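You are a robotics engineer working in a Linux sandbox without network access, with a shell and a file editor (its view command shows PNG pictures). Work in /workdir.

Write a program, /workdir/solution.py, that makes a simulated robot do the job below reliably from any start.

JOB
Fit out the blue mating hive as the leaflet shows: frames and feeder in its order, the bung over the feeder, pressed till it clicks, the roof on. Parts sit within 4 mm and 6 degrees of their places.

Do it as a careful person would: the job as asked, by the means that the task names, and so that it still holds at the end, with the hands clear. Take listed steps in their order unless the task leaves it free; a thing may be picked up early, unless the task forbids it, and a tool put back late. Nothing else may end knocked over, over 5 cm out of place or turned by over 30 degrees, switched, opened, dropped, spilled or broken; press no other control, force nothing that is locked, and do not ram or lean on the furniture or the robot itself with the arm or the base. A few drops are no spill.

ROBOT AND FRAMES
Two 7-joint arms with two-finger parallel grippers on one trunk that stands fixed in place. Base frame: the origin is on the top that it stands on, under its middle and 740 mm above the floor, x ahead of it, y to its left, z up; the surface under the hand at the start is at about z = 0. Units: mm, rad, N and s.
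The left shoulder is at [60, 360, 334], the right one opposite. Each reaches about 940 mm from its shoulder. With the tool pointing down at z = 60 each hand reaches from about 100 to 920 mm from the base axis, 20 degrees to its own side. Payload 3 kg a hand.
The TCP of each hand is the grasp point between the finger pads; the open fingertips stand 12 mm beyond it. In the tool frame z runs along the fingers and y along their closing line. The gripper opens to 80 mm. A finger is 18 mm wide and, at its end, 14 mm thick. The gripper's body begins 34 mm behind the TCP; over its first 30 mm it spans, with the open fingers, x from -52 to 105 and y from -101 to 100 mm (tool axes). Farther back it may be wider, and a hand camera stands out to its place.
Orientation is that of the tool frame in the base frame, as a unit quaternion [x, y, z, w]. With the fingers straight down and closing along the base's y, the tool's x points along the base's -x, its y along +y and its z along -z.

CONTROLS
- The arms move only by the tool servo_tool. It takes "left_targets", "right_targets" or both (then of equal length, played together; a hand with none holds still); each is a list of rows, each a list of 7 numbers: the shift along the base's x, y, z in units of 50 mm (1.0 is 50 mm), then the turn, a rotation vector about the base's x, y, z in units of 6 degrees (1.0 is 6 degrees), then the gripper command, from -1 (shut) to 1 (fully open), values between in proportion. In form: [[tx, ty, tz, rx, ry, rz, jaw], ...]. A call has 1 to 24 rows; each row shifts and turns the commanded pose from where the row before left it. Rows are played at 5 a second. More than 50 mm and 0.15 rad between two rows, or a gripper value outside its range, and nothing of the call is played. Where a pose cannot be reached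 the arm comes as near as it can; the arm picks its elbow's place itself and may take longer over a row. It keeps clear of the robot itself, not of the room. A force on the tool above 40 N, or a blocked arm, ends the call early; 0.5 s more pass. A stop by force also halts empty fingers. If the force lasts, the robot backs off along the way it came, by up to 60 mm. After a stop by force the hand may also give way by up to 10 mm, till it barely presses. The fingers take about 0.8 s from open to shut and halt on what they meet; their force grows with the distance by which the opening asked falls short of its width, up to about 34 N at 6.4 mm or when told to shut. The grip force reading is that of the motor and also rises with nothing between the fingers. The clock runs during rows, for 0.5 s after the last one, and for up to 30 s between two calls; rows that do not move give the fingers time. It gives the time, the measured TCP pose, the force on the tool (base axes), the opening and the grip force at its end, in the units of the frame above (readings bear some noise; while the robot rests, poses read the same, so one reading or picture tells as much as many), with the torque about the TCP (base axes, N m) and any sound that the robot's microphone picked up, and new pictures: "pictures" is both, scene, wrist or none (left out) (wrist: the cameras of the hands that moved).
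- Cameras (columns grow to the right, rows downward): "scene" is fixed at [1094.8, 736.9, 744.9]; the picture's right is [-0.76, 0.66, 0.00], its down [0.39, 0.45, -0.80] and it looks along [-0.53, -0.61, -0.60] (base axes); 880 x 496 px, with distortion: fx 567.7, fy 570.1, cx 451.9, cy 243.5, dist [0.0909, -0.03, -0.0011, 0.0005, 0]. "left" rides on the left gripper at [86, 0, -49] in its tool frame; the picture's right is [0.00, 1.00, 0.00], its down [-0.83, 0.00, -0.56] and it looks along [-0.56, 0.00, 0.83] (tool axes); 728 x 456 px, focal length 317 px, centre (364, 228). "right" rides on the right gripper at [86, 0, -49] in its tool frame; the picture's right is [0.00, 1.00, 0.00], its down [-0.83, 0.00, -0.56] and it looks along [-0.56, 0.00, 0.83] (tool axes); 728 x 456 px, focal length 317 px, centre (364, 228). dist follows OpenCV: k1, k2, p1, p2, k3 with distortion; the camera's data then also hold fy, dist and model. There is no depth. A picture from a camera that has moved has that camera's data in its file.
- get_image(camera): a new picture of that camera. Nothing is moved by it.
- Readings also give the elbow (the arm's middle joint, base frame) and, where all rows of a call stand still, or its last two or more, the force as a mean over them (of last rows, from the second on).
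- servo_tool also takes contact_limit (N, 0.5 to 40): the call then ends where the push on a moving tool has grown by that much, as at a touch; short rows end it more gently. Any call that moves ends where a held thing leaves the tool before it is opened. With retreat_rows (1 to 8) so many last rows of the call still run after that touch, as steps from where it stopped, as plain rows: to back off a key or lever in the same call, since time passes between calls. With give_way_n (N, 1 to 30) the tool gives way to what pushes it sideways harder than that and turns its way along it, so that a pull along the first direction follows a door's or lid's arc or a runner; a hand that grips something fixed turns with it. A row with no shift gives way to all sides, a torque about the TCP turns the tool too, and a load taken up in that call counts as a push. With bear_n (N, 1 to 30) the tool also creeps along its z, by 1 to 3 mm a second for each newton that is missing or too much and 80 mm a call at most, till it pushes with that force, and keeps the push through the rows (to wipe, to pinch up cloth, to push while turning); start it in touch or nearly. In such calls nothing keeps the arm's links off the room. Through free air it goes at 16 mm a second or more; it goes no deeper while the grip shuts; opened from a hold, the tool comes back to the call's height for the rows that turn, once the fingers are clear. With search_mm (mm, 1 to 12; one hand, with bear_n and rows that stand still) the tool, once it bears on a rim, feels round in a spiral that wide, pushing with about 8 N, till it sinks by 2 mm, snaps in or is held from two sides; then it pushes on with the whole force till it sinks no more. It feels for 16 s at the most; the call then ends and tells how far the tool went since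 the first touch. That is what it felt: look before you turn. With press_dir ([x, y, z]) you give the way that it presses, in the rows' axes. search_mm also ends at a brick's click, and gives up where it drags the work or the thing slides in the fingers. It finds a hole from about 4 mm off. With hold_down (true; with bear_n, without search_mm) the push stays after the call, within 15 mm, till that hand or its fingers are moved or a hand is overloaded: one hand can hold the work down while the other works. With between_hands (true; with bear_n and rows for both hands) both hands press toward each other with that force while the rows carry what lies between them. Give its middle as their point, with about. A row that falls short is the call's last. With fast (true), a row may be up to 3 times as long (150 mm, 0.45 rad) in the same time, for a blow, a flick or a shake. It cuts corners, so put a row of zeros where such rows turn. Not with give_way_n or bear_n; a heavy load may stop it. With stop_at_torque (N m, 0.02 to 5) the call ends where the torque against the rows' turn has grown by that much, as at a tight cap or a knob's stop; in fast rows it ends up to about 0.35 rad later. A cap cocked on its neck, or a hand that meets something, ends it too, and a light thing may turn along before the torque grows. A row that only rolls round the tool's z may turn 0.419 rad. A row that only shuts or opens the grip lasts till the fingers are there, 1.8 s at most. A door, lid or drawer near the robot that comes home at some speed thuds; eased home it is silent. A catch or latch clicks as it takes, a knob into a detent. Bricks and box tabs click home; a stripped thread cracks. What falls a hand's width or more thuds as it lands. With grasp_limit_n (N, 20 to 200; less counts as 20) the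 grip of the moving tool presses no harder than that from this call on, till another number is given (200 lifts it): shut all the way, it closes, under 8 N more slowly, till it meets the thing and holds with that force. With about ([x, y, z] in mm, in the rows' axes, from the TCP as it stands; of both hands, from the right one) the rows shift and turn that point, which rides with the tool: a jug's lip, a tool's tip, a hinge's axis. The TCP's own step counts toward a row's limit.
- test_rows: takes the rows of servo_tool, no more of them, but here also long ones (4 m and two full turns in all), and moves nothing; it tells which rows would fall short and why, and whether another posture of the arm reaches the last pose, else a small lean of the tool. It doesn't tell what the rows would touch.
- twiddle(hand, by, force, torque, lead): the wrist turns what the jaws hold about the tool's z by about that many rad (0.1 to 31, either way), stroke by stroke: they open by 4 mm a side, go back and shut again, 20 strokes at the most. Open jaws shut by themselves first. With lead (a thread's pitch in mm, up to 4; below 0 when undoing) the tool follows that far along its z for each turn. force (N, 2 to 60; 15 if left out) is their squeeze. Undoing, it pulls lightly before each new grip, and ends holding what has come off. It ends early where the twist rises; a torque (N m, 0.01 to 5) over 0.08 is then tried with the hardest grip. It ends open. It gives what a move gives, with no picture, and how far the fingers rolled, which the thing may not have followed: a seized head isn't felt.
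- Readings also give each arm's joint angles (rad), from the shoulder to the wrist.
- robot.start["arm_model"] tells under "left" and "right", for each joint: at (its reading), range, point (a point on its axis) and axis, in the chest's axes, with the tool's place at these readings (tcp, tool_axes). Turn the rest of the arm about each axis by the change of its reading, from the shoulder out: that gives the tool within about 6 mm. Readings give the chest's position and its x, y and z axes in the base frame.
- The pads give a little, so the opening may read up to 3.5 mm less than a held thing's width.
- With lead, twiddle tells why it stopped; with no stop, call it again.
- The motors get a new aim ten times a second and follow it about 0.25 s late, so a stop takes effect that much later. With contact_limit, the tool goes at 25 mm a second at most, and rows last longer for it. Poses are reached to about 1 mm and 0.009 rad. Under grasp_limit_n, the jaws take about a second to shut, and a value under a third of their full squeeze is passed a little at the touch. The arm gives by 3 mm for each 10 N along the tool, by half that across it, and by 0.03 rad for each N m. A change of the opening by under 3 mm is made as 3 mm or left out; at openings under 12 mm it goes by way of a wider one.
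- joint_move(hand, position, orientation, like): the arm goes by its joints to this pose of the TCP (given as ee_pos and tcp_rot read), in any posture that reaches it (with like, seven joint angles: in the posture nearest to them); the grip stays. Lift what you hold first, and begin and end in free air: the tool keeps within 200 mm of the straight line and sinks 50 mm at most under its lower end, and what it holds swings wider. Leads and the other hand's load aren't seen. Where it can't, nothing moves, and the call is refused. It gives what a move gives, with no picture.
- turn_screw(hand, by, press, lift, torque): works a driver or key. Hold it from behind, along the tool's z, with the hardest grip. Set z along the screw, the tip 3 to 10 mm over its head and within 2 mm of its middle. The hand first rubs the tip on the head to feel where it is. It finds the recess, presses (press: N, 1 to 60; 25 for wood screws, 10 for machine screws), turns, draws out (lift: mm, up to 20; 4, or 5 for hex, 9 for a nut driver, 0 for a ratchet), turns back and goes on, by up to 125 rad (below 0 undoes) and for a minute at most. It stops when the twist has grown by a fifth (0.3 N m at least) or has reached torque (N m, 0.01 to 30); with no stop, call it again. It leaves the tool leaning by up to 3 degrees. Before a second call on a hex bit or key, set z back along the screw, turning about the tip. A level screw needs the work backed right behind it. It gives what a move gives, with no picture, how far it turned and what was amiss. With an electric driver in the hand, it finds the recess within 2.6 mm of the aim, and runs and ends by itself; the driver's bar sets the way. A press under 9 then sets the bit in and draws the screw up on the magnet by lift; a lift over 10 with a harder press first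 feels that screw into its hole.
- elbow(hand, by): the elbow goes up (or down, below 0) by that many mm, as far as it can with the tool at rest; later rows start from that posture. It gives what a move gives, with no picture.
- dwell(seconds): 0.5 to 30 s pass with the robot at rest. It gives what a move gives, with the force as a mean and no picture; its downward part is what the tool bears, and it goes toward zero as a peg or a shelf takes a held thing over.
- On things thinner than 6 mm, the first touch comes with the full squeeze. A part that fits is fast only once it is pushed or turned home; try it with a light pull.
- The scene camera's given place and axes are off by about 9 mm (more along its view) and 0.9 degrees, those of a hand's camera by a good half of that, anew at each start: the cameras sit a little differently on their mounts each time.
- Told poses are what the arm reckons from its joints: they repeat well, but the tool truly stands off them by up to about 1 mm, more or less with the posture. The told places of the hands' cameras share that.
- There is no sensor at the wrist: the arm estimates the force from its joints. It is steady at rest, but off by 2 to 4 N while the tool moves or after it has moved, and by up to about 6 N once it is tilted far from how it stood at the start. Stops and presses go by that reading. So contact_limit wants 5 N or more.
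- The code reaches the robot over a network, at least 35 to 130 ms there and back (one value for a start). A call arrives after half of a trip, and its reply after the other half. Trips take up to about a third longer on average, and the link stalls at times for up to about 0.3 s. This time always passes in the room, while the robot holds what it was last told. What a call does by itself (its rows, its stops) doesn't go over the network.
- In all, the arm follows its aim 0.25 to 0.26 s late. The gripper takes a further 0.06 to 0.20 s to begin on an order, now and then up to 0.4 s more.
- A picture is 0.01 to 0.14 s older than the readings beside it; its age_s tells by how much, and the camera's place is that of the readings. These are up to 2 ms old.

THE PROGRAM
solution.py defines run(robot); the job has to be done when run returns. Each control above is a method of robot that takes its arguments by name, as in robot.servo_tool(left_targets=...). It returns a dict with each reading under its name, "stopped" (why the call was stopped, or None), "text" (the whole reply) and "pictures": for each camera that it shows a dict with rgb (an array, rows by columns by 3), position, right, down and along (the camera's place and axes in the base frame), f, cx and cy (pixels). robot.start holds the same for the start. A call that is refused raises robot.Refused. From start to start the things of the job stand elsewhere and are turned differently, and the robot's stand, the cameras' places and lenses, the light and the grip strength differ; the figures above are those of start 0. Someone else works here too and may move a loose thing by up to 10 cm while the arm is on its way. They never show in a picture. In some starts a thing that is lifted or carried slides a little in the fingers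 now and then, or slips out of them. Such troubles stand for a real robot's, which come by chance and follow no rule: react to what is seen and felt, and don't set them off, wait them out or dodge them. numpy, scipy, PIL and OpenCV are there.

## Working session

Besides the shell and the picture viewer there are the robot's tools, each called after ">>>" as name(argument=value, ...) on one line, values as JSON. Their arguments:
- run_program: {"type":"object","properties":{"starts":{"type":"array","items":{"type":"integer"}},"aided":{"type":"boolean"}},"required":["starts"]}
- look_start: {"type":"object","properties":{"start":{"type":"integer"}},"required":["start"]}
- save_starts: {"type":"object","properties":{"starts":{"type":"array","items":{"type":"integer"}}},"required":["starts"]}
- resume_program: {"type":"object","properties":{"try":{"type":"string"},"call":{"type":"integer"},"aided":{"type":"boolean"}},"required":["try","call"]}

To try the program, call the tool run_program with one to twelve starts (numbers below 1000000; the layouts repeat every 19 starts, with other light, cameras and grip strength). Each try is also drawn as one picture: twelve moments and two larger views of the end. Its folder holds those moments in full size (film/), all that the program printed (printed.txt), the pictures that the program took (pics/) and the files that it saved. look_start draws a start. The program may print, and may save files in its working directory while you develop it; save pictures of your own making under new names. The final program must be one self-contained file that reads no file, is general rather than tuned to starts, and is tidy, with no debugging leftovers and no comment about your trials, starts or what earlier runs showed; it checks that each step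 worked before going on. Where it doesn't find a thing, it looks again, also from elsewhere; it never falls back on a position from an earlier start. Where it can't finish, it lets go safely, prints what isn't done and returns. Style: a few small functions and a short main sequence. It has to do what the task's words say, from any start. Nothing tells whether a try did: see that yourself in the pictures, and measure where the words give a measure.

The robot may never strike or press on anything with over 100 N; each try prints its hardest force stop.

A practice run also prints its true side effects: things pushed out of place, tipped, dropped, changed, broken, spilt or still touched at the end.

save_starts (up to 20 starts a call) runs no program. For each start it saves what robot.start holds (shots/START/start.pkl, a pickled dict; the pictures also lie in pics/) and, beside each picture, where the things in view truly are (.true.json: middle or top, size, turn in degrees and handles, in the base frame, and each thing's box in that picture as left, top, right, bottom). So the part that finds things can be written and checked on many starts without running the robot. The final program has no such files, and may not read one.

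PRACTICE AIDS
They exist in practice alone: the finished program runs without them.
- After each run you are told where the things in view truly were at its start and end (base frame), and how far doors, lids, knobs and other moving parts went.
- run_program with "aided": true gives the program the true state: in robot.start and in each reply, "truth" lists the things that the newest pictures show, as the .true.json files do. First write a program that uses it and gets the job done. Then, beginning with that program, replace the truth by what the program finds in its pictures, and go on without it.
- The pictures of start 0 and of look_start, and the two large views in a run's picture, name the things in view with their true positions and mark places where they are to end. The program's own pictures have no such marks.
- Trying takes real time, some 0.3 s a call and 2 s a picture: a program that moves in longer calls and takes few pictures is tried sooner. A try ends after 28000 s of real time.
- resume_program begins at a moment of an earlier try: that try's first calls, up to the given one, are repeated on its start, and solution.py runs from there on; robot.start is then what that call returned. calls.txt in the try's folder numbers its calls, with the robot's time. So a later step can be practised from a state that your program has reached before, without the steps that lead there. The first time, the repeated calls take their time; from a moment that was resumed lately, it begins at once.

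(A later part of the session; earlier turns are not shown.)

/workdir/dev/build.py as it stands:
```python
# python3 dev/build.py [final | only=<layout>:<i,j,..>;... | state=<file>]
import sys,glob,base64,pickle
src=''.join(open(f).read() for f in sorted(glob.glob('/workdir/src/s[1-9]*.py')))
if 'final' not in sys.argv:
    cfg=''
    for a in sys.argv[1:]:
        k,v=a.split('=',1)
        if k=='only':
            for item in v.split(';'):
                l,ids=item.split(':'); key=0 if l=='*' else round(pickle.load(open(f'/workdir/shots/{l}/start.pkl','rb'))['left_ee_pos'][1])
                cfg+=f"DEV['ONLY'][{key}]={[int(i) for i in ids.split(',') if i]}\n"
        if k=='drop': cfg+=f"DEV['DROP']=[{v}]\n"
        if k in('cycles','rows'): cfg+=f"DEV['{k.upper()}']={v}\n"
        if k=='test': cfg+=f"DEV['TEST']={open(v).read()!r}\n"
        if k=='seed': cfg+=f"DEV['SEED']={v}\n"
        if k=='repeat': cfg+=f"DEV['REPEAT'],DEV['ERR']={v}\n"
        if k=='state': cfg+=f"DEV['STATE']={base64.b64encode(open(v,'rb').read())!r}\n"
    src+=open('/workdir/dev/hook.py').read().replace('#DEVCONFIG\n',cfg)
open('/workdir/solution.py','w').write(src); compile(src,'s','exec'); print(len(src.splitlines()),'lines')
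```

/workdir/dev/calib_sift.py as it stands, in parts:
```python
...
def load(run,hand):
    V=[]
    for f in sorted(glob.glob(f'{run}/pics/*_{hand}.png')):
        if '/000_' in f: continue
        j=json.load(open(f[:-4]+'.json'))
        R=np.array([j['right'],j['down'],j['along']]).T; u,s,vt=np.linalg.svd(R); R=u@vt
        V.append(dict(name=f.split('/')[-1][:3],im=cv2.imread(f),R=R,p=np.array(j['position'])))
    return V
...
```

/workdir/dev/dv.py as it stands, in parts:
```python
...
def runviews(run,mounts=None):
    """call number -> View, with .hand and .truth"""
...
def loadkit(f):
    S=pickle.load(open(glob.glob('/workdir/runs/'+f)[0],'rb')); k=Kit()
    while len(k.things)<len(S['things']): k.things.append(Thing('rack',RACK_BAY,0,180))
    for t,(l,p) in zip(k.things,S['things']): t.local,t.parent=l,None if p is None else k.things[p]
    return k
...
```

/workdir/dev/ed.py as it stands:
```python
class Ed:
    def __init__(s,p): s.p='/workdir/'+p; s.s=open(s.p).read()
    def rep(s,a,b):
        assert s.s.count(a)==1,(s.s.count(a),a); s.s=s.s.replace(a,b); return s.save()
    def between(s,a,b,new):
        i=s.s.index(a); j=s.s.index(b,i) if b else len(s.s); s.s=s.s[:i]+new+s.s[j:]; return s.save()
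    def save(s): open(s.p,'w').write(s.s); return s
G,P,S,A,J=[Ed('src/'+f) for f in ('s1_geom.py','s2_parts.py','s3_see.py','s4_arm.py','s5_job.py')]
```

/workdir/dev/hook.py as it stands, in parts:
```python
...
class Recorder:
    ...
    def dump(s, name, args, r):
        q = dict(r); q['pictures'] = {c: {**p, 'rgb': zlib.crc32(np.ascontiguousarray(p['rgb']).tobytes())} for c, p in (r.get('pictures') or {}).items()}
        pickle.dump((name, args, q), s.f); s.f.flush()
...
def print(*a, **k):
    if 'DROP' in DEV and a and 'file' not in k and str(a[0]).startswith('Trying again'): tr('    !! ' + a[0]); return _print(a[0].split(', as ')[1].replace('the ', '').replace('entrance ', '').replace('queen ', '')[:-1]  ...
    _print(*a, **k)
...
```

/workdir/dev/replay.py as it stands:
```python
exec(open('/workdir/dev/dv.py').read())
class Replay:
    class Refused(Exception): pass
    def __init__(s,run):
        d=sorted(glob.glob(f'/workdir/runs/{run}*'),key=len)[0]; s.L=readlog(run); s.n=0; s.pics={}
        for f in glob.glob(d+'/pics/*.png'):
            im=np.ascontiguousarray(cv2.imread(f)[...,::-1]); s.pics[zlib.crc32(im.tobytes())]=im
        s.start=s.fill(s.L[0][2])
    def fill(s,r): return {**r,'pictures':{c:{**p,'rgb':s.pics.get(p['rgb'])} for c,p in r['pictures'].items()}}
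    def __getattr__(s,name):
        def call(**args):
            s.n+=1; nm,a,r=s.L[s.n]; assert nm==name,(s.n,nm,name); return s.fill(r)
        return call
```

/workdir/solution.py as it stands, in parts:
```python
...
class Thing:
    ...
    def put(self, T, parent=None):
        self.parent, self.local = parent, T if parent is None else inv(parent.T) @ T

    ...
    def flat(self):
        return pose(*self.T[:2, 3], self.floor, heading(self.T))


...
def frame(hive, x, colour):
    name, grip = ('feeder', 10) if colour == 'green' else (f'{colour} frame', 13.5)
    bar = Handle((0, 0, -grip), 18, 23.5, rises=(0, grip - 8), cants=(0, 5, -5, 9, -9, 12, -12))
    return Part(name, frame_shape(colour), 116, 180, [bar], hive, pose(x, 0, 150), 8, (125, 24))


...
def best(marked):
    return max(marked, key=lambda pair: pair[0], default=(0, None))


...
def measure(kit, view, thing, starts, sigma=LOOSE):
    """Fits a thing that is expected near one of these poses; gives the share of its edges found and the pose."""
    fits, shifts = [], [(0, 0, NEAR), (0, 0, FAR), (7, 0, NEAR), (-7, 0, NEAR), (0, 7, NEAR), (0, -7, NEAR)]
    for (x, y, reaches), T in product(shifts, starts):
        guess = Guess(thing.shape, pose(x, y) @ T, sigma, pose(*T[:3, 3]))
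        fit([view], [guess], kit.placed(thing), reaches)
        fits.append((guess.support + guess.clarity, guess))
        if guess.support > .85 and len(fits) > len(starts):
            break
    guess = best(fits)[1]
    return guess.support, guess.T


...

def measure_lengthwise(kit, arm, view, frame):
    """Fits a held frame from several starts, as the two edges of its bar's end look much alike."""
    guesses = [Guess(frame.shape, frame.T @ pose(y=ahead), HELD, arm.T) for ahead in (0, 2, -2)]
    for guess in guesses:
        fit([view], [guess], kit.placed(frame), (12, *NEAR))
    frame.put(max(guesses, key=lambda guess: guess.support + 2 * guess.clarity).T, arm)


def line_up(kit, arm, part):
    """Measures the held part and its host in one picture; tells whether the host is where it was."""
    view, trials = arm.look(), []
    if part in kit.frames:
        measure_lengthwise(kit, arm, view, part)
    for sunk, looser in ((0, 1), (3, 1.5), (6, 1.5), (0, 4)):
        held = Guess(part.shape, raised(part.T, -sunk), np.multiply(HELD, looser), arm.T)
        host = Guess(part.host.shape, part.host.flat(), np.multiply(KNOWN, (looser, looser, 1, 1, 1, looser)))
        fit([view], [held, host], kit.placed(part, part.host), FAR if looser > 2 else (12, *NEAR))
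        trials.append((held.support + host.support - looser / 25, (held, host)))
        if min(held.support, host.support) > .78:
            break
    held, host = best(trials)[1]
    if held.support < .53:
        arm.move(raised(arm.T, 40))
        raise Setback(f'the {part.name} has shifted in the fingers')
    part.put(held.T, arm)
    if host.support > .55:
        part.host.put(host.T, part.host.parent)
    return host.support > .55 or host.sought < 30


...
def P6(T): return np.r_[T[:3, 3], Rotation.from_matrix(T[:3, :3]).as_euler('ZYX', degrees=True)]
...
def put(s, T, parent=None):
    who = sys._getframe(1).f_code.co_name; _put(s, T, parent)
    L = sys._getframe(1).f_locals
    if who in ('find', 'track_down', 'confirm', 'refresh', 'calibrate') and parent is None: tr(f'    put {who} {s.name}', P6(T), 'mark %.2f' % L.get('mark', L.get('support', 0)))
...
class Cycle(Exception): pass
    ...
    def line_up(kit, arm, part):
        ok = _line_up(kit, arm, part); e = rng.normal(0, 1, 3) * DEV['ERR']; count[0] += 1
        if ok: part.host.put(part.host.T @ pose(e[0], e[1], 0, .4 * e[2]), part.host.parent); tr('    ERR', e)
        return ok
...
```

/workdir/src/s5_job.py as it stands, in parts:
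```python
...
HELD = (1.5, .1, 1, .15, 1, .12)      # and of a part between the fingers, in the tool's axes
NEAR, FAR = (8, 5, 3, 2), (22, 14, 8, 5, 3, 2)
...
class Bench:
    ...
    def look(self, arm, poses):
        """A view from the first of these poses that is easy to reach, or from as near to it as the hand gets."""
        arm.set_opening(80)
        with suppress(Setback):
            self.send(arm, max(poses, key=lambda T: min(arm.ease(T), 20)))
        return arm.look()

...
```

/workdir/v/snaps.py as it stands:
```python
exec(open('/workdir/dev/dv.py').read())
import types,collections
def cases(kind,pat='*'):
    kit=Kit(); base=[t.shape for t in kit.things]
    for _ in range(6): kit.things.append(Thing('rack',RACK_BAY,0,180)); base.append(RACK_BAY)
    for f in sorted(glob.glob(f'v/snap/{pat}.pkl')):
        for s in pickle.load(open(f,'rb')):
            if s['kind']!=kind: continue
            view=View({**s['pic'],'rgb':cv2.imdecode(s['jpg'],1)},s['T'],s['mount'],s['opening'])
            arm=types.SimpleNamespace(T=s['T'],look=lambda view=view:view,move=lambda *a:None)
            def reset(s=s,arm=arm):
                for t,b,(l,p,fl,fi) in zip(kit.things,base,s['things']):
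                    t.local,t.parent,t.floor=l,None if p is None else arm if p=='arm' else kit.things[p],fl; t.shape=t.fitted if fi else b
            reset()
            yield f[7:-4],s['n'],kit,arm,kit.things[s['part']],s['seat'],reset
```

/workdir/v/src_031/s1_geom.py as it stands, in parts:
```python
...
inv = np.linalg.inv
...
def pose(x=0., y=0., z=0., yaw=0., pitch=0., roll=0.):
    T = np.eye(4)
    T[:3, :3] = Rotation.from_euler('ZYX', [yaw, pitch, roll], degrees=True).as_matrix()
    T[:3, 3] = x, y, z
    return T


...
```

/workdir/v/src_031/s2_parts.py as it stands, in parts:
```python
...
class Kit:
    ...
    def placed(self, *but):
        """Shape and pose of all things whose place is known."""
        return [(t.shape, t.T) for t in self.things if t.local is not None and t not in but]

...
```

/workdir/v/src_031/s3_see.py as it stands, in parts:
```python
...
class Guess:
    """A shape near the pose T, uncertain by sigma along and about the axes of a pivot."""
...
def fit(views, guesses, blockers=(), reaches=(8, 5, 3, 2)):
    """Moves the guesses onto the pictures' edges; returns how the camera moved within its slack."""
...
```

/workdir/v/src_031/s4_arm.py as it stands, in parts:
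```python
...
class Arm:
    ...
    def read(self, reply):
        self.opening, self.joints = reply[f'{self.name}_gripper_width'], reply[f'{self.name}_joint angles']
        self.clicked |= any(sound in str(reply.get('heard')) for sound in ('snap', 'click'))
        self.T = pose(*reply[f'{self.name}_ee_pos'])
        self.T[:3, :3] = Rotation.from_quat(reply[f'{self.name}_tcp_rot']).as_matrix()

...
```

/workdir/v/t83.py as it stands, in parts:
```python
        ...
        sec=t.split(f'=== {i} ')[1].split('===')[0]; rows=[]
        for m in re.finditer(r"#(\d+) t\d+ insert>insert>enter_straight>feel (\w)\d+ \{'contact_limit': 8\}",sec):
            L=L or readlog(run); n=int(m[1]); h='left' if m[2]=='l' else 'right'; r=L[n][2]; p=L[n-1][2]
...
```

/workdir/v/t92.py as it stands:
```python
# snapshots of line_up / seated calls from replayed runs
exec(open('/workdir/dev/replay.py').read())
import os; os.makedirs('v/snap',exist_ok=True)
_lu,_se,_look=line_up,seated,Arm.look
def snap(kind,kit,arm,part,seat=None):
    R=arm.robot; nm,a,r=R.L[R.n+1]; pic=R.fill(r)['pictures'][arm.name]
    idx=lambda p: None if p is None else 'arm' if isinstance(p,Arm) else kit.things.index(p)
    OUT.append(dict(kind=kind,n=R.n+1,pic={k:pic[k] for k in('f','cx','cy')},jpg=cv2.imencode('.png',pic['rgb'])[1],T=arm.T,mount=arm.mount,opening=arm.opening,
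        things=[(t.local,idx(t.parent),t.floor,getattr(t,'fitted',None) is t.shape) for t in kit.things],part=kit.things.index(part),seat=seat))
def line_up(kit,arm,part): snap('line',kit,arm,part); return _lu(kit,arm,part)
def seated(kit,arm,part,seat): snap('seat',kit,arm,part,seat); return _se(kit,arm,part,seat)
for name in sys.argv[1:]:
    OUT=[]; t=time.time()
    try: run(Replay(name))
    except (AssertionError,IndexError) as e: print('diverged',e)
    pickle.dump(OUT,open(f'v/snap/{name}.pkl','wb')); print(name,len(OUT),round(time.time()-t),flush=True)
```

View /workdir/v/a.png

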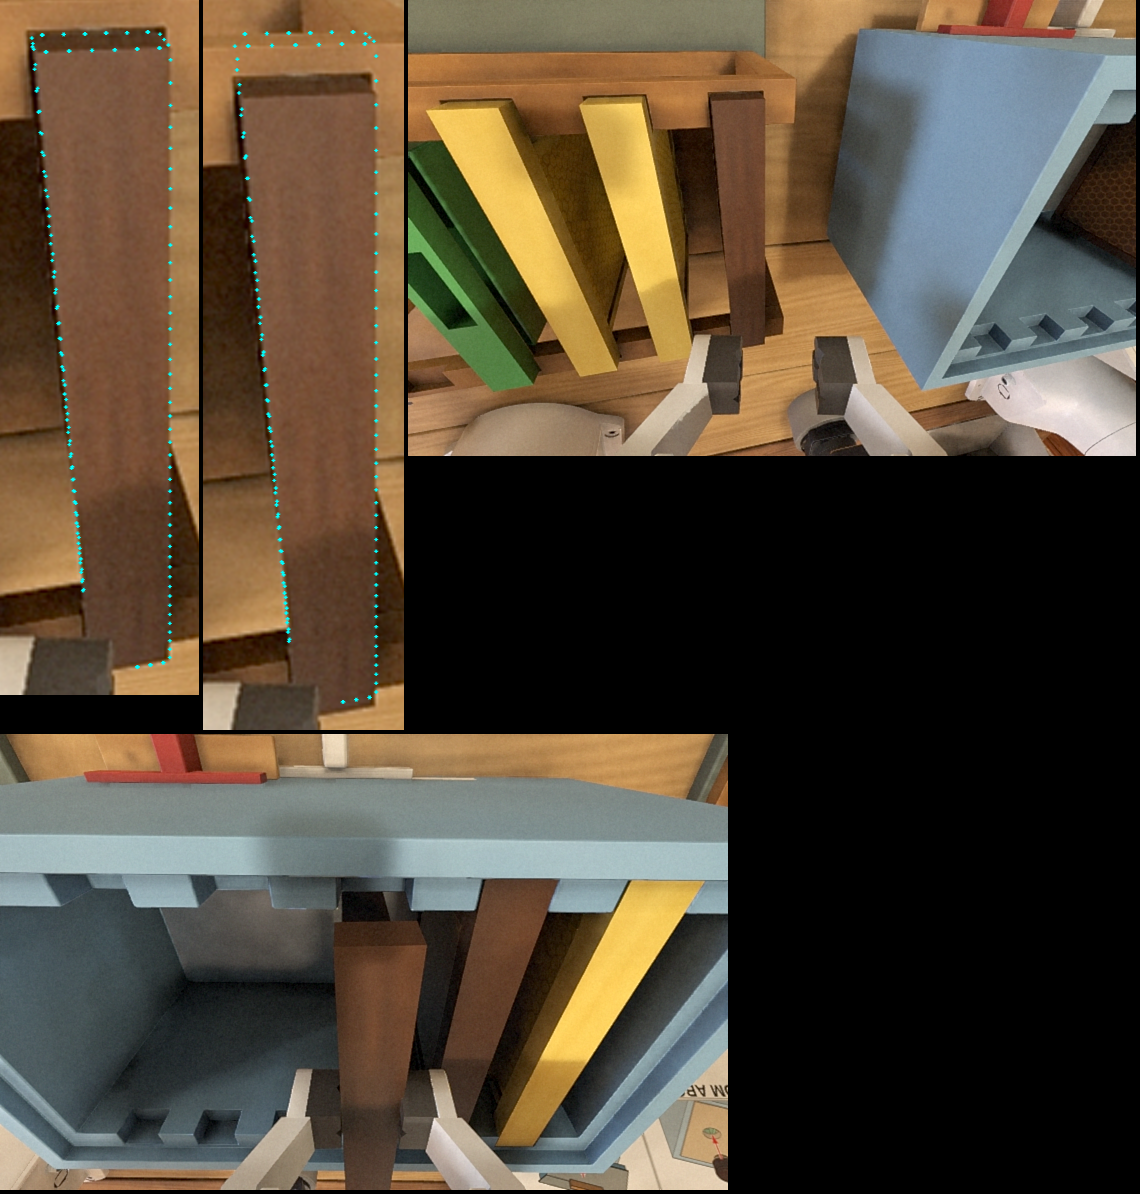

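```bash
cd /workdir; export OMP_NUM_THREADS=1; (timeout 1500 python3 v/t92.py 031_start211 031_start202 031_start205 > v/o1.txt 2>&1 &); for p in 208:3:4 202:5:6 202:4:5 207:5:6 205:2:3 210:2:3; do IFS=: read r a b <<< $p; echo "--- $r"; awk "/^=== $a/{f=1} /^=== $b/{f=0} f" runs/031_start$r/trace.txt | grep -E 'put confirm|take>fingers|straight>feel' | sed -E "s/\{'stopped.*/STOP/; s/insert>insert>enter_straight>//; s/\{'contact_limit': [0-9]+\}//" | cut -c1-120; done; timeout 560 python3 v/t92.py 031_start208 031_start207 031_start210; cat v/o1.txt
```

```text
--- 208
    put confirm brown frame [428.5 456.5 116.3 101.1   0.0   0.1] mark 0.94
#146 t340 take>fingers l1  [428.8 457.9 121.4  10.9   0.2 -12.0] F [ 0.1 -0.1  4.5] w 17.7 
#153 t353 feel l12  [388.9 224.2 165.5   0.5  -0.0   0.1] F [ 1.6 -2.0 -1.3] w 17.4 STOP
#157 t358 feel l12  [388.2 223.9 162.7   0.2   0.3   0.1] F [-0.8 -0.3  0.9] w 17.4 STOP
#161 t363 feel l12  [389.2 224.5 166.8   0.5   0.2  -0.3] F [-1.4 -0.6  1.4] w 17.4 STOP
#165 t368 feel l12  [386.3 224.5 166.3   0.3   0.5  -0.3] F [0.1 0.5 1.0] w 17.2 STOP
#169 t374 feel l11  [389.7 224.4 165.0   0.3  -2.1  -0.1] F [1.2 1.5 0.2] w 17.2 STOP
#173 t380 feel l12  [387.6 224.0 156.9   0.3   0.3  -0.3] F [5.2 2.5 1.6] w 17.2 
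--- 202
    put confirm yellow frame [443.5 464.2 117.9  89.9   0.2   0.8] mark 0.97
#182 t374 take>fingers l1  [443.8 466.0 116.7  -0.4   1.0  -9.1] F [-1.3  0.7  2.0] w 17.4 
#189 t386 feel l12  [395.7 249.9 160.3  -0.8   0.9  -0.0] F [ 0.0  0.3 -0.1] w 17.2 STOP
#193 t391 feel l11  [395.5 250.1 159.9  -0.7   0.9  -0.1] F [-1.8 -5.7 -0.7] w 17.2 STOP
#197 t397 feel l11  [395.5 250.1 158.4  -0.8   0.8  -0.0] F [ 0.0 -0.3  0.3] w 17.2 STOP
#201 t402 feel l11  [394.8 249.4 152.6  -0.9   2.4  -0.2] F [4.2 1.4 1.2] w 17.2 
#202 t403 feel l3  [394.1 249.4 150.1  -0.8   2.2   0.1] F [6.8 0.9 4.1] w 17.2 
--- 202
    put confirm brown frame [442.1 424.2 117.0  89.9   0.1  -0.2] mark 0.93
#163 t346 take>fingers l1  [442.5 426.3 116.2  -0.2  -0.0 -11.8] F [-0.3 -0.9  2.1] w 17.8 
#170 t357 feel l12  [393.7 213.4 156.6  -0.6   0.3  -0.1] F [-0.9 -1.8 -2.1] w 17.4 STOP
#174 t362 feel l11  [393.0 213.5 150.8  -0.5   0.5   0.3] F [-1.0  0.4 -0.2] w 17.4 
--- 207
    put confirm yellow frame [394.6 316.2 118.0  84.2   0.3   0.6] mark 0.97
#158 t338 take>fingers l1  [395.3 315.9 116.4  -5.8   0.6  -0.0] F [-1.7 -1.4  3.5] w 17.1 
#165 t350 feel l12  [382.9  -2.3 160.7   3.7   1.3   0.0] F [-0.3  0.4 -0.7] w 17.1 STOP
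#169 t356 feel l11  [382.7  -2.8 151.7   3.7   0.6  -0.1] F [ 0.6 -1.9  0.5] w 17.1 
#170 t357 feel l2  [382.1  -2.5 149.8   3.7   0.6  -0.2] F [ 1.7 -2.5  1.9] w 17.1 
--- 205
    put confirm yellow frame [378.5 661.3 117.6  94.0  -0.9   0.6] mark 0.97
#149 t347 take>fingers l1  [379.2 661.3 116.5   3.7   0.8  -0.2] F [0.1 0.4 0.0] w 17.1 
#156 t359 feel l12  [376.5 169.9 161.3   0.0   1.1   0.2] F [0.2 1.0 0.8] w 17.1 STOP
#160 t365 feel l11  [375.5 169.4 151.2   0.3   0.7  -0.1] F [-0.2 -4.3  1.5] w 17.1 
--- 210
    put confirm yellow frame [394.4 633.6 117.5  87.7  -0.0   0.6] mark 0.97
#95 t209 take>fingers l1  [394.9 634.0 116.7  -2.2   0.7   0.3] F [-0.4 -0.6 -0.9] w 17.2 
#102 t221 feel l12  [386.6  99.9 160.1   2.7   0.7  -0.1] F [ 0.4 -0.8 -0.8] w 17.2 STOP
#106 t227 feel l11  [386.5 100.2 151.2   2.6   0.7   0.0] F [ 0.1 -0.2 -1.1] w 17.2 
#107 t228 feel l2  [385.7 100.1 149.8   2.6   0.7   0.0] F [ 1.7 -0.1  0.7] w 17.2 
Trying again, as the yellow frame slipped out.
031_start208 41 137
031_start207 36 145
031_start210 36 134
Trying again, as the brown frame does not find its seat.
Trying again, as the crown board slipped out.
031_start211 45 165
031_start202 39 175
```

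```bash
cd /workdir; export OMP_NUM_THREADS=1; cat > v/t105.py <<'EOF'
exec(open('/workdir/v/snaps.py').read())
out={}
for run,n,kit,arm,part,seat,reset in cases('line',sys.argv[1]):
    if part not in kit.frames: continue
    view=arm.look(); bl=kit.placed(part); res=[]; L=part.local.copy(); L[0,3]=0
    for ahead in range(-8,9,2):
        held = Guess(part.shape, arm.T @ pose(ahead) @ L, HELD, arm.T)
        fit([view], [held], bl, (12, *NEAR)); res.append(((inv(arm.T)@held.T)[0,3],held.support,held.clarity))
    out[run,n,part.name]=np.array(res)
pickle.dump(out,open(f'v/t105_{sys.argv[2]}.pkl','wb'))
EOF
cat > v/t106.py <<'EOF'
import pickle,numpy as np,itertools
np.set_printoptions(suppress=True,precision=2,linewidth=200)
D={k:v for s in 'abc' for k,v in pickle.load(open(f'v/t105_{s}.pkl','rb')).items()}
print(len(D))
for key,r in D.items():
    s=r[:,1]+2*r[:,2]; narrow=3+s[3:6].argmax(); wide=1+s[1:8].argmax()
    if abs(r[narrow,0]-r[wide,0])>1: print(key[0][9:],*key[1:],'narrow',r[narrow],'wide',r[wide],'gain %.2f'%(s[wide]-s[narrow]))
EOF
(timeout 1500 python3 v/t105.py '030_start1[23]*' a > v/o2.txt 2>&1 &); timeout 1500 python3 v/t105.py '031*' b;  timeout 1500 python3 v/t105.py '030_start1[4-7]*' c; while pgrep -f t105.py >/dev/null; do sleep 3; done; python3 v/t106.py
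```

```text
233
207 181 yellow frame narrow [0.15 0.63 0.23] wide [3.34 0.66 0.22] gain 0.01
211 140 brown frame narrow [0.2  0.68 0.28] wide [-6.76  0.71  0.29] gain 0.05
211 142 brown frame narrow [0.22 0.76 0.38] wide [-6.54  0.88  0.5 ] gain 0.37
211 146 brown frame narrow [1.07 0.74 0.37] wide [-6.53  0.89  0.5 ] gain 0.40
211 150 brown frame narrow [-1.49  0.73  0.38] wide [-6.5   0.86  0.46] gain 0.30
211 154 brown frame narrow [-1.25  0.84  0.39] wide [-6.45  0.86  0.45] gain 0.15
211 158 brown frame narrow [-1.14  0.89  0.35] wide [-6.53  0.91  0.44] gain 0.20
211 162 brown frame narrow [-0.71  0.79  0.35] wide [-6.51  0.94  0.47] gain 0.41
211 166 brown frame narrow [-0.79  0.84  0.33] wide [-6.47  0.94  0.46] gain 0.36
211 170 brown frame narrow [1.62 0.75 0.37] wide [-6.4   0.94  0.49] gain 0.44
211 174 brown frame narrow [-0.49  0.79  0.33] wide [-6.55  0.94  0.44] gain 0.37
```

```bash
cd /workdir; export OMP_NUM_THREADS=1; python3 - <<'EOF'
exec(open('/workdir/dev/ed.py').read())
J.between("def measure_lengthwise","def line_up",'''def measure_lengthwise(kit, arm, view, frame):
    """Fits a held frame from several guesses, as the edges at its bar's end look much like others."""
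    fits = []
    for ahead in range(-6, 7, 2):
        guess = Guess(frame.shape, frame.T @ pose(y=ahead), HELD, arm.T)
        fit([view], [guess], kit.placed(frame), (12, *NEAR))
        fits.append((guess.support + 2 * guess.clarity - abs(ahead) / 100, guess.T))
    frame.put(best(fits)[1], arm)


''')
J.rep("fits.append((guess.support + guess.clarity, guess))","fits.append((guess.support + guess.clarity - np.hypot(x, y) / 70, guess))")
EOF
cat > v/t107.py <<'EOF'
exec(open('/workdir/v/snaps.py').read())
V=runviews('031_start211'); kit=loadkit('031_start211/state_4_*'); part=kit.parts[4]; s,T=measure(kit,V[134],part,[part.T,part.flat()]); print(s,P6(T))
for run,n,kit,arm,part,seat,reset in cases('line','031_start211'):
    if part in kit.frames: t=time.time(); line_up(kit,arm,part); print(n,part.name,part.local[[0,2],3],'%.1fs'%(time.time()-t))
EOF
python3 v/t107.py; mkdir -p v/src_032; cp src/* v/src_032/; python3 dev/build.py final; grep -n '#' solution.py | cut -c1-150; grep -n 'print(\|open(' solution.py
```

```text
0.8103448275862069 [396.9 127.6 116.7  91.7   0.7  -0.4]
110 yellow frame [-0.71 -0.52] 2.0s
112 yellow frame [-0.55 -1.28] 0.9s
125 brown frame [-1.95 -1.18] 2.0s
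127 brown frame [-1.77 -1.31] 1.0s
140 brown frame [-6.75 -0.2 ] 2.2s
142 brown frame [-6.63 -0.37] 0.9s
146 brown frame [-6.62 -0.47] 0.9s
150 brown frame [-6.54 -0.46] 1.0s
154 brown frame [-6.53 -0.48] 0.9s
158 brown frame [-0.9  -0.53] 0.9s
162 brown frame [-6.56 -0.27] 1.0s
166 brown frame [-6.55 -0.24] 1.0s
170 brown frame [-6.48 -0.25] 0.9s
174 brown frame [ 5.2  -0.89] 1.8s
204 brown frame [ 0.05 -0.33] 2.1s
206 brown frame [ 0.08 -0.57] 0.9s
219 yellow frame [-0.79 -2.03] 1.0s
221 yellow frame [-0.74 -2.04] 1.0s
234 yellow frame [ 0.3  -1.96] 2.0s
236 yellow frame [ 0.55 -2.2 ] 0.8s
249 feeder [-0.77  2.45] 0.9s
251 feeder [-0.58  2.33] 0.7s
1453 lines
30:# ---------------------------------------------------------------- poses
95:# ---------------------------------------------------------------- shapes
255:LANE = np.mgrid[-85:86:10, -290:-100:10, 15:16].reshape(3, -1).T    # the slide's way to the hive
265:# ---------------------------------------------------------------- things
270:    tips: tuple                         # where the fingertips go
272:    opening: float                      # of the fingers on their way to it
275:    rises: tuple = (0,)                 # how much higher it may be gripped where room is short
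276:    cants: tuple = (0,)                 # sideways tilts of the hand that the part follows when it is gripped
278:    fallen: Shape = None                # the part as it lies, if that is not upright
279:    misses: int = 0                     # how often the fingers failed to get it
311:    floor: float            # the height of its origin when it stands on its mat
312:    turn: int               # the turn after which it looks the same
313:    handles: tuple = ()     # it is fitted by the first
343:    depth: float = 0        # how far it goes into the host
344:    stops: tuple = ()       # two distances from the seat at which it is lined up
345:    way: tuple = (0, 0, 1)  # the way out of the host
346:    short: float = 0        # the last of its way, which the fingertips push
347:    droop: float = 0        # how far it may swing down about its handle
348:    peg: bool = False       # it goes into a hole that can be felt for
349:    fitted: Shape = None    # what is seen of it in its seat, if that is not its shape
351:    astray: bool = False    # it has to be looked for
421:        self.mat = None     # about where the slide lay at first
432:# ---------------------------------------------------------------- seeing
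434:# The ranges of log(red / green), log(blue / green) and log(green).
663:# ---------------------------------------------------------------- moving
665:POSTURE = [0, 0, 0, 2.2, 0, 1, 0]    # joint angles with the elbow up
773:        if not self.play([self.T]):    # a stop by force halts them
803:# ---------------------------------------------------------------- finding things
805:LOOSE = (5, 5, 2, 1, 1, 5)            # spreads of a pose: of a thing that was roughly seen,
806:ASKEW = (5, 5, 4, 7, 7, 5)            # of one that may lean on something,
807:STANDING = (8, 8, .2, .05, .05, 3)    # of the hive on the table,
808:KNOWN = (2, 2, .6, .12, .12, .8)      # of a thing that was seen from near by,
809:PLACED = (1.5, 1, 1.5, 1, 1, 3)       # of a part that was let go in its host,
810:HELD = (1.5, .1, 1, .15, 1, .12)      # and of a part between the fingers, in the tool's axes
1021:# ---------------------------------------------------------------- taking and putting
1137:    for aside in (0, 5, -5):    # a frame may land on a rail of its rack
1143:    if part.droop and above > 6:    # it hangs nose down, and lies flat as it is drawn backward
1180:# ---------------------------------------------------------------- fitting
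1267:    with suppress(Setback):    # after a press the hand ends lower than it aims
1435:            print(f'Trying again, as {trouble}.')
1449:        print(f'Stopped, as {trouble}. Not fitted:', ', '.join(part.name for part in to_do))
```

>>> run_program(starts=[212,213,214,215,216,217,218,219,220,221,222,223])

```text
start 212: the program ran to its end; ended at 494 s after 256 calls; force stops 0; side effects: none; picture: runs/032_start212/film.png
truly, at the start (base frame, mm): hive body middle [401.0, 215.0, 79.0], turned 90.0 degrees; floor slide middle [598.0, 139.0, 21.0], turned -175.0 degrees; entrance block middle [602.0, 287.0, 20.0], turned 90.0 degrees; yellow wax frame middle [404.0, 503.0, 69.0], turned 108.0 degrees; brown comb frame middle [429.0, 427.0, 69.0], turned 108.0 degrees; brown comb frame middle [379.0, 579.0, 69.0], turned 108.0 degrees; yellow wax frame middle [367.0, 617.0, 69.0], turned 108.0 degrees; yellow wax frame middle [417.0, 465.0, 69.0], turned 108.0 degrees; frame feeder middle [392.0, 541.0, 69.0], turned 108.0 degrees; crown board middle [569.0, 578.0, 24.0], turned 108.0 degrees; queen cage middle [621.0, -26.0, 46.0], turned 69.0 degrees; hive roof middle [527.0, -187.0, 49.0], turned -169.0 degrees; cork bung middle [458.0, -45.0, 32.0], turned 101.0 degrees; left hive board middle [519.0, -143.0, 33.0], turned 101.0 degrees; right hive board middle [483.0, 550.0, 54.0], turned 108.0 degrees; front hive board middle [597.0, 189.0, 5.0], turned 90.0 degrees
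truly, at the end (base frame, mm): hive body middle [400.0, 215.0, 79.0], turned 91.0 degrees; floor slide middle [427.0, 216.0, 31.0], turned 91.0 degrees; entrance block middle [473.0, 287.0, 54.0], turned 91.0 degrees; hive roof middle [390.0, 215.0, 184.0], turned -89.0 degrees; right hive board middle [483.0, 550.0, 54.0], turned 108.0 degrees

start 213: the program ran to its end; ended at 560 s after 277 calls; force stops 0; side effects: none; picture: runs/032_start213/film.png
truly, at the start (base frame, mm): hive body middle [383.0, 235.0, 79.0], turned 88.0 degrees; floor slide middle [639.0, 157.0, 21.0], turned 107.0 degrees; entrance block middle [605.0, 312.0, 20.0], turned 92.0 degrees; yellow wax frame middle [391.0, 501.0, 69.0], turned 91.0 degrees; brown comb frame middle [392.0, 421.0, 69.0], turned 91.0 degrees; brown comb frame middle [389.0, 581.0, 69.0], turned 91.0 degrees; yellow wax frame middle [389.0, 621.0, 69.0], turned 91.0 degrees; yellow wax frame middle [391.0, 461.0, 69.0], turned 91.0 degrees; frame feeder middle [390.0, 541.0, 69.0], turned 91.0 degrees; crown board middle [546.0, 569.0, 24.0], turned -87.0 degrees; queen cage middle [598.0, -153.0, 46.0], turned -56.0 degrees; hive roof middle [444.0, -260.0, 49.0], turned 94.0 degrees; cork bung middle [439.0, -51.0, 32.0], turned 94.0 degrees; right hive board middle [480.0, 522.0, 54.0], turned 91.0 degrees; front hive board middle [604.0, 214.0, 5.0], turned 92.0 degrees; left hive board middle [486.0, -156.0, 33.0], turned 94.0 degrees
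truly, at the end (base frame, mm): hive body middle [382.0, 235.0, 79.0], turned 88.0 degrees; floor slide middle [409.0, 234.0, 31.0], turned 88.0 degrees; entrance block middle [458.0, 303.0, 54.0], turned 88.0 degrees; hive roof middle [373.0, 235.0, 184.0], turned 88.0 degrees; right hive board middle [480.0, 522.0, 54.0], turned 91.0 degrees
Trying again, as the entrance block slipped out.
Trying again, as the roof slipped out.

start 214: the program ran to its end; ended at 568 s after 283 calls; force stops 0; side effects: none; picture: runs/032_start214/film.png
truly, at the start (base frame, mm): hive body middle [307.0, 277.0, 79.0], turned 179.0 degrees; floor slide middle [580.0, 168.0, 21.0], turned -10.0 degrees; entrance block middle [647.0, 302.0, 20.0], turned -157.0 degrees; yellow wax frame middle [401.0, 504.0, 69.0], turned 90.0 degrees; brown comb frame middle [400.0, 424.0, 69.0], turned 90.0 degrees; brown comb frame middle [401.0, 584.0, 69.0], turned 90.0 degrees; yellow wax frame middle [401.0, 624.0, 69.0], turned 90.0 degrees; yellow wax frame middle [400.0, 464.0, 69.0], turned 90.0 degrees; frame feeder middle [401.0, 544.0, 69.0], turned 90.0 degrees; crown board middle [603.0, 521.0, 24.0], turned 96.0 degrees; queen cage middle [568.0, -49.0, 50.0], turned 93.0 degrees; hive roof middle [526.0, -203.0, 49.0], turned -177.0 degrees; cork bung middle [478.0, -53.0, 32.0], turned 93.0 degrees; front hive board middle [588.0, 213.0, 5.0], turned 80.0 degrees; right hive board middle [491.0, 523.0, 54.0], turned 90.0 degrees; left hive board middle [524.0, -159.0, 33.0], turned 93.0 degrees
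truly, at the end (base frame, mm): hive body middle [407.0, 246.0, 79.0], turned 91.0 degrees; floor slide middle [434.0, 247.0, 31.0], turned 91.0 degrees; entrance block middle [481.0, 317.0, 54.0], turned 91.0 degrees; hive roof middle [397.0, 245.0, 184.0], turned -89.0 degrees; right hive board middle [491.0, 523.0, 54.0], turned 90.0 degrees

start 215: the program ran to its end; ended at 531 s after 265 calls; force stops 0; side effects: none; picture: runs/032_start215/film.png
truly, at the start (base frame, mm): hive body middle [412.0, 247.0, 79.0], turned 88.0 degrees; floor slide middle [608.0, 133.0, 21.0], turned 2.0 degrees; entrance block middle [629.0, 294.0, 20.0], turned -12.0 degrees; yellow wax frame middle [398.0, 549.0, 69.0], turned 95.0 degrees; brown comb frame middle [405.0, 469.0, 69.0], turned 95.0 degrees; brown comb frame middle [391.0, 629.0, 69.0], turned 95.0 degrees; yellow wax frame middle [387.0, 669.0, 69.0], turned 95.0 degrees; yellow wax frame middle [401.0, 509.0, 69.0], turned 95.0 degrees; frame feeder middle [394.0, 589.0, 69.0], turned 95.0 degrees; crown board middle [575.0, 585.0, 24.0], turned 95.0 degrees; queen cage middle [579.0, -30.0, 50.0], turned 95.0 degrees; hive roof middle [596.0, -260.0, 49.0], turned 128.0 degrees; cork bung middle [489.0, -37.0, 32.0], turned 95.0 degrees; right hive board middle [486.0, 577.0, 54.0], turned 95.0 degrees; front hive board middle [606.0, 179.0, 5.0], turned 92.0 degrees; left hive board middle [537.0, -142.0, 33.0], turned 95.0 degrees
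truly, at the end (base frame, mm): hive body middle [408.0, 246.0, 79.0], turned 89.0 degrees; floor slide middle [435.0, 246.0, 31.0], turned 89.0 degrees; entrance block middle [484.0, 316.0, 54.0], turned 89.0 degrees; yellow wax frame middle [400.0, 300.0, 103.0], turned 89.0 degrees; frame feeder middle [401.0, 336.0, 103.0], turned 89.0 degrees; crown board middle [400.0, 247.0, 164.0], turned 89.0 degrees; queen cage middle [399.0, 211.0, 142.0], turned 89.0 degrees; hive roof middle [400.0, 247.0, 184.0], turned 89.0 degrees; cork bung middle [401.0, 337.0, 162.0], turned 64.0 degrees; right hive board middle [486.0, 577.0, 54.0], turned 95.0 degrees
Trying again, as the feeder slipped out.

start 216: the program ran to its end; ended at 496 s after 252 calls; force stops 0; side effects: none; picture: runs/032_start216/film.png
truly, at the start (base frame, mm): hive body middle [389.0, 218.0, 79.0], turned 91.0 degrees; floor slide middle [619.0, 130.0, 21.0], turned 96.0 degrees; entrance block middle [671.0, 277.0, 20.0], turned -124.0 degrees; yellow wax frame middle [425.0, 494.0, 69.0], turned 101.0 degrees; brown comb frame middle [440.0, 415.0, 69.0], turned 101.0 degrees; brown comb frame middle [410.0, 572.0, 69.0], turned 101.0 degrees; yellow wax frame middle [402.0, 612.0, 69.0], turned 101.0 degrees; yellow wax frame middle [432.0, 455.0, 69.0], turned 101.0 degrees; frame feeder middle [417.0, 533.0, 69.0], turned 101.0 degrees; crown board middle [598.0, 547.0, 24.0], turned 101.0 degrees; queen cage middle [638.0, -107.0, 46.0], turned -90.0 degrees; hive roof middle [519.0, -253.0, 49.0], turned -24.0 degrees; cork bung middle [487.0, -61.0, 32.0], turned 80.0 degrees; right hive board middle [509.0, 530.0, 54.0], turned 101.0 degrees; front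 hive board middle [599.0, 193.0, 5.0], turned 85.0 degrees; left hive board middle [508.0, -174.0, 33.0], turned 80.0 degrees
truly, at the end (base frame, mm): hive body middle [387.0, 218.0, 79.0], turned 92.0 degrees; floor slide middle [414.0, 218.0, 31.0], turned 92.0 degrees; entrance block middle [459.0, 290.0, 54.0], turned 92.0 degrees; hive roof middle [377.0, 217.0, 184.0], turned -88.0 degrees; right hive board middle [509.0, 530.0, 54.0], turned 101.0 degrees
Trying again, as the floor slide slipped out.

start 217: the program ran to its end; ended at 540 s after 275 calls; force stops 0; side effects: none; picture: runs/032_start217/film.png
truly, at the start (base frame, mm): hive body middle [371.0, 250.0, 79.0], turned 92.0 degrees; floor slide middle [572.0, 193.0, 21.0], turned -3.0 degrees; entrance block middle [651.0, 331.0, 20.0], turned 83.0 degrees; yellow wax frame middle [349.0, 592.0, 69.0], turned 84.0 degrees; brown comb frame middle [340.0, 513.0, 69.0], turned 84.0 degrees; brown comb frame middle [357.0, 672.0, 69.0], turned 84.0 degrees; yellow wax frame middle [362.0, 712.0, 69.0], turned 84.0 degrees; yellow wax frame middle [344.0, 553.0, 69.0], turned 84.0 degrees; frame feeder middle [353.0, 632.0, 69.0], turned 84.0 degrees; crown board middle [530.0, 592.0, 24.0], turned 84.0 degrees; queen cage middle [604.0, 15.0, 46.0], turned 36.0 degrees; hive roof middle [487.0, -213.0, 49.0], turned 122.0 degrees; cork bung middle [451.0, -5.0, 32.0], turned 92.0 degrees; left hive board middle [495.0, -112.0, 33.0], turned 92.0 degrees; right hive board middle [440.0, 602.0, 54.0], turned 84.0 degrees; hive leaflet middle [198.0, -76.0, 133.0], turned 92.0 degrees
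truly, at the end (base frame, mm): hive body middle [367.0, 250.0, 79.0], turned 94.0 degrees; floor slide middle [394.0, 252.0, 31.0], turned 93.0 degrees; entrance block middle [437.0, 324.0, 54.0], turned 93.0 degrees; hive roof middle [358.0, 249.0, 184.0], turned 94.0 degrees; right hive board middle [440.0, 602.0, 54.0], turned 84.0 degrees

start 218: the program ran to its end; ended at 510 s after 252 calls; force stops 0; side effects: none; picture: runs/032_start218/film.png
truly, at the start (base frame, mm): hive body middle [397.0, 239.0, 79.0], turned 86.0 degrees; floor slide middle [597.0, 101.0, 21.0], turned -176.0 degrees; entrance block middle [645.0, 265.0, 20.0], turned 160.0 degrees; yellow wax frame middle [418.0, 511.0, 69.0], turned 89.0 degrees; brown comb frame middle [417.0, 431.0, 69.0], turned 89.0 degrees; brown comb frame middle [419.0, 591.0, 69.0], turned 89.0 degrees; yellow wax frame middle [420.0, 631.0, 69.0], turned 89.0 degrees; yellow wax frame middle [418.0, 471.0, 69.0], turned 89.0 degrees; frame feeder middle [419.0, 551.0, 69.0], turned 89.0 degrees; crown board middle [598.0, 528.0, 24.0], turned 89.0 degrees; queen cage middle [613.0, -69.0, 46.0], turned -14.0 degrees; hive roof middle [557.0, -217.0, 49.0], turned -172.0 degrees; cork bung middle [434.0, -76.0, 32.0], turned 100.0 degrees; front hive board middle [598.0, 168.0, 5.0], turned 91.0 degrees; right hive board middle [508.0, 529.0, 54.0], turned 89.0 degrees; left hive board middle [492.0, -176.0, 33.0], turned 100.0 degrees
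truly, at the end (base frame, mm): hive body middle [396.0, 239.0, 79.0], turned 86.0 degrees; floor slide middle [423.0, 237.0, 31.0], turned 86.0 degrees; entrance block middle [475.0, 305.0, 54.0], turned 86.0 degrees; hive roof middle [386.0, 239.0, 184.0], turned -94.0 degrees; right hive board middle [508.0, 530.0, 54.0], turned 89.0 degrees

start 219: the program ran to its end; ended at 545 s after 281 calls; force stops 0; side effects: none; picture: runs/032_start219/film.png
truly, at the start (base frame, mm): hive body middle [396.0, 236.0, 79.0], turned 88.0 degrees; floor slide middle [613.0, 128.0, 21.0], turned 3.0 degrees; entrance block middle [610.0, 272.0, 20.0], turned 93.0 degrees; yellow wax frame middle [414.0, 518.0, 69.0], turned 91.0 degrees; brown comb frame middle [415.0, 438.0, 69.0], turned 91.0 degrees; brown comb frame middle [412.0, 598.0, 69.0], turned 91.0 degrees; yellow wax frame middle [411.0, 638.0, 69.0], turned 91.0 degrees; yellow wax frame middle [414.0, 478.0, 69.0], turned 91.0 degrees; frame feeder middle [413.0, 558.0, 69.0], turned 91.0 degrees; crown board middle [593.0, 542.0, 24.0], turned 91.0 degrees; queen cage middle [627.0, -17.0, 46.0], turned 17.0 degrees; hive roof middle [594.0, -216.0, 47.0], turned -85.0 degrees; cork bung middle [457.0, -31.0, 32.0], turned 93.0 degrees; right hive board middle [503.0, 540.0, 54.0], turned 91.0 degrees; left hive board middle [503.0, -137.0, 33.0], turned 93.0 degrees; hive leaflet middle [202.0, -78.0, 133.0], turned 88.0 degrees
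truly, at the end (base frame, mm): hive body middle [395.0, 236.0, 79.0], turned 88.0 degrees; floor slide middle [422.0, 235.0, 31.0], turned 88.0 degrees; entrance block middle [471.0, 304.0, 54.0], turned 88.0 degrees; frame feeder middle [388.0, 326.0, 103.0], turned 88.0 degrees; crown board middle [386.0, 237.0, 164.0], turned 88.0 degrees; hive roof middle [386.0, 237.0, 184.0], turned -92.0 degrees; cork bung middle [388.0, 327.0, 162.0], turned 116.0 degrees; right hive board middle [503.0, 540.0, 54.0], turned 91.0 degrees

start 220: the program ran to its end; ended at 560 s after 284 calls; force stops 0; side effects: none; picture: runs/032_start220/film.png
truly, at the start (base frame, mm): hive body middle [404.0, 12.0, 79.0], turned 91.0 degrees; floor slide middle [615.0, -55.0, 21.0], turned 1.0 degrees; entrance block middle [617.0, 89.0, 20.0], turned 91.0 degrees; yellow wax frame middle [391.0, 339.0, 69.0], turned 75.0 degrees; brown comb frame middle [371.0, 262.0, 69.0], turned 75.0 degrees; brown comb frame middle [412.0, 417.0, 69.0], turned 75.0 degrees; yellow wax frame middle [422.0, 455.0, 69.0], turned 75.0 degrees; yellow wax frame middle [381.0, 300.0, 69.0], turned 75.0 degrees; frame feeder middle [402.0, 378.0, 69.0], turned 75.0 degrees; crown board middle [571.0, 313.0, 24.0], turned 75.0 degrees; queen cage middle [644.0, -215.0, 46.0], turned -75.0 degrees; hive roof middle [474.0, -453.0, 49.0], turned -78.0 degrees; cork bung middle [473.0, -242.0, 32.0], turned 91.0 degrees; front hive board middle [614.0, -9.0, 5.0], turned 91.0 degrees; stone dish middle [420.0, 750.0, 146.0], turned 166.0 degrees; right hive board middle [484.0, 336.0, 54.0], turned 75.0 degrees
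truly, at the end (base frame, mm): hive body middle [403.0, 12.0, 79.0], turned 92.0 degrees; floor slide middle [430.0, 12.0, 31.0], turned 92.0 degrees; entrance block middle [475.0, 84.0, 54.0], turned 92.0 degrees; frame feeder middle [391.0, 102.0, 103.0], turned 92.0 degrees; crown board middle [393.0, 12.0, 164.0], turned 92.0 degrees; queen cage middle [394.0, -24.0, 142.0], turned -88.0 degrees; hive roof middle [394.0, 12.0, 184.0], turned -88.0 degrees; cork bung middle [391.0, 102.0, 162.0], turned 60.0 degrees; stone dish middle [420.0, 750.0, 146.0], turned 166.0 degrees; new carrot seed tin middle [230.0, 730.0, 141.0], turned 106.0 degrees; new spinach seed tin middle [230.0, 782.0, 141.0], turned 88.0 degrees

start 221: the program ran to its end; ended at 620 s after 315 calls; force stops 0; side effects: none; picture: runs/032_start221/film.png
truly, at the start (base frame, mm): hive body middle [405.0, 231.0, 79.0], turned 89.0 degrees; floor slide middle [600.0, 156.0, 21.0], turned 0.0 degrees; entrance block middle [605.0, 300.0, 20.0], turned 90.0 degrees; yellow wax frame middle [444.0, 504.0, 69.0], turned 90.0 degrees; brown comb frame middle [444.0, 424.0, 69.0], turned 90.0 degrees; brown comb frame middle [444.0, 584.0, 69.0], turned 90.0 degrees; yellow wax frame middle [444.0, 624.0, 69.0], turned 90.0 degrees; yellow wax frame middle [444.0, 464.0, 69.0], turned 90.0 degrees; frame feeder middle [444.0, 544.0, 69.0], turned 90.0 degrees; crown board middle [624.0, 523.0, 24.0], turned 90.0 degrees; queen cage middle [662.0, 17.0, 46.0], turned -134.0 degrees; hive roof middle [567.0, -197.0, 49.0], turned 94.0 degrees; cork bung middle [496.0, -2.0, 32.0], turned 88.0 degrees; right hive board middle [534.0, 524.0, 54.0], turned 90.0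 degrees; front hive board middle [600.0, 202.0, 5.0], turned 90.0 degrees; left hive board middle [532.0, -112.0, 33.0], turned 88.0 degrees
truly, at the end (base frame, mm): hive body middle [403.0, 231.0, 79.0], turned 89.0 degrees; floor slide middle [430.0, 230.0, 31.0], turned 89.0 degrees; entrance block middle [479.0, 300.0, 54.0], turned 89.0 degrees; hive roof middle [395.0, 231.0, 184.0], turned 89.0 degrees; right hive board middle [534.0, 524.0, 54.0], turned 90.0 degrees
Trying again, as the yellow frame does not find its seat.

start 222: the program ran to its end; ended at 497 s after 253 calls; force stops 0; side effects: none; picture: runs/032_start222/film.png
truly, at the start (base frame, mm): hive body middle [389.0, 241.0, 79.0], turned 89.0 degrees; floor slide middle [588.0, 121.0, 21.0], turned -5.0 degrees; entrance block middle [605.0, 264.0, 20.0], turned 85.0 degrees; yellow wax frame middle [300.0, 613.0, 69.0], turned 70.0 degrees; brown comb frame middle [272.0, 538.0, 69.0], turned 70.0 degrees; brown comb frame middle [328.0, 688.0, 69.0], turned 70.0 degrees; yellow wax frame middle [342.0, 726.0, 69.0], turned 70.0 degrees; yellow wax frame middle [286.0, 576.0, 69.0], turned 70.0 degrees; frame feeder middle [314.0, 651.0, 69.0], turned 70.0 degrees; crown board middle [514.0, 592.0, 24.0], turned -114.0 degrees; queen cage middle [641.0, -28.0, 46.0], turned 16.0 degrees; hive roof middle [546.0, -259.0, 49.0], turned 82.0 degrees; cork bung middle [458.0, -54.0, 32.0], turned 90.0 degrees; front hive board middle [591.0, 167.0, 5.0], turned 85.0 degrees; left hive board middle [498.0, -162.0, 33.0], turned 90.0 degrees; right hive board middle [391.0, 601.0, 54.0], turned 70.0 degrees
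truly, at the end (base frame, mm): hive body middle [387.0, 242.0, 79.0], turned 90.0 degrees; floor slide middle [414.0, 241.0, 31.0], turned 90.0 degrees; entrance block middle [461.0, 312.0, 54.0], turned 90.0 degrees; yellow wax frame middle [378.0, 295.0, 103.0], turned 90.0 degrees; frame feeder middle [377.0, 332.0, 103.0], turned 90.0 degrees; crown board middle [378.0, 242.0, 164.0], turned 90.0 degrees; queen cage middle [378.0, 206.0, 142.0], turned 90.0 degrees; hive roof middle [378.0, 242.0, 184.0], turned 90.0 degrees; cork bung middle [378.0, 332.0, 162.0], turned 60.0 degrees; right hive board middle [391.0, 600.0, 54.0], turned 70.0 degrees

start 223: the program ran to its end; ended at 511 s after 262 calls; force stops 0; side effects: none; picture: runs/032_start223/film.png
truly, at the start (base frame, mm): hive body middle [395.0, 238.0, 79.0], turned 91.0 degrees; floor slide middle [610.0, 170.0, 21.0], turned 7.0 degrees; entrance block middle [599.0, 314.0, 20.0], turned 97.0 degrees; yellow wax frame middle [401.0, 521.0, 69.0], turned 100.0 degrees; brown comb frame middle [415.0, 442.0, 69.0], turned 100.0 degrees; brown comb frame middle [388.0, 600.0, 69.0], turned 100.0 degrees; yellow wax frame middle [381.0, 639.0, 69.0], turned 100.0 degrees; yellow wax frame middle [408.0, 481.0, 69.0], turned 100.0 degrees; frame feeder middle [395.0, 560.0, 69.0], turned 100.0 degrees; crown board middle [575.0, 571.0, 24.0], turned 100.0 degrees; queen cage middle [643.0, 21.0, 46.0], turned 85.0 degrees; hive roof middle [507.0, -225.0, 49.0], turned -109.0 degrees; cork bung middle [480.0, 11.0, 32.0], turned 88.0 degrees; left hive board middle [517.0, -99.0, 33.0], turned 88.0 degrees; front hive board middle [605.0, 216.0, 5.0], turned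 97.0 degrees; right hive board middle [487.0, 556.0, 54.0], turned 100.0 degrees
truly, at the end (base frame, mm): hive body middle [393.0, 238.0, 79.0], turned 92.0 degrees; floor slide middle [420.0, 239.0, 31.0], turned 92.0 degrees; entrance block middle [465.0, 310.0, 54.0], turned 92.0 degrees; hive roof middle [385.0, 238.0, 184.0], turned -88.0 degrees; right hive board middle [487.0, 556.0, 54.0], turned 100.0 degrees
```

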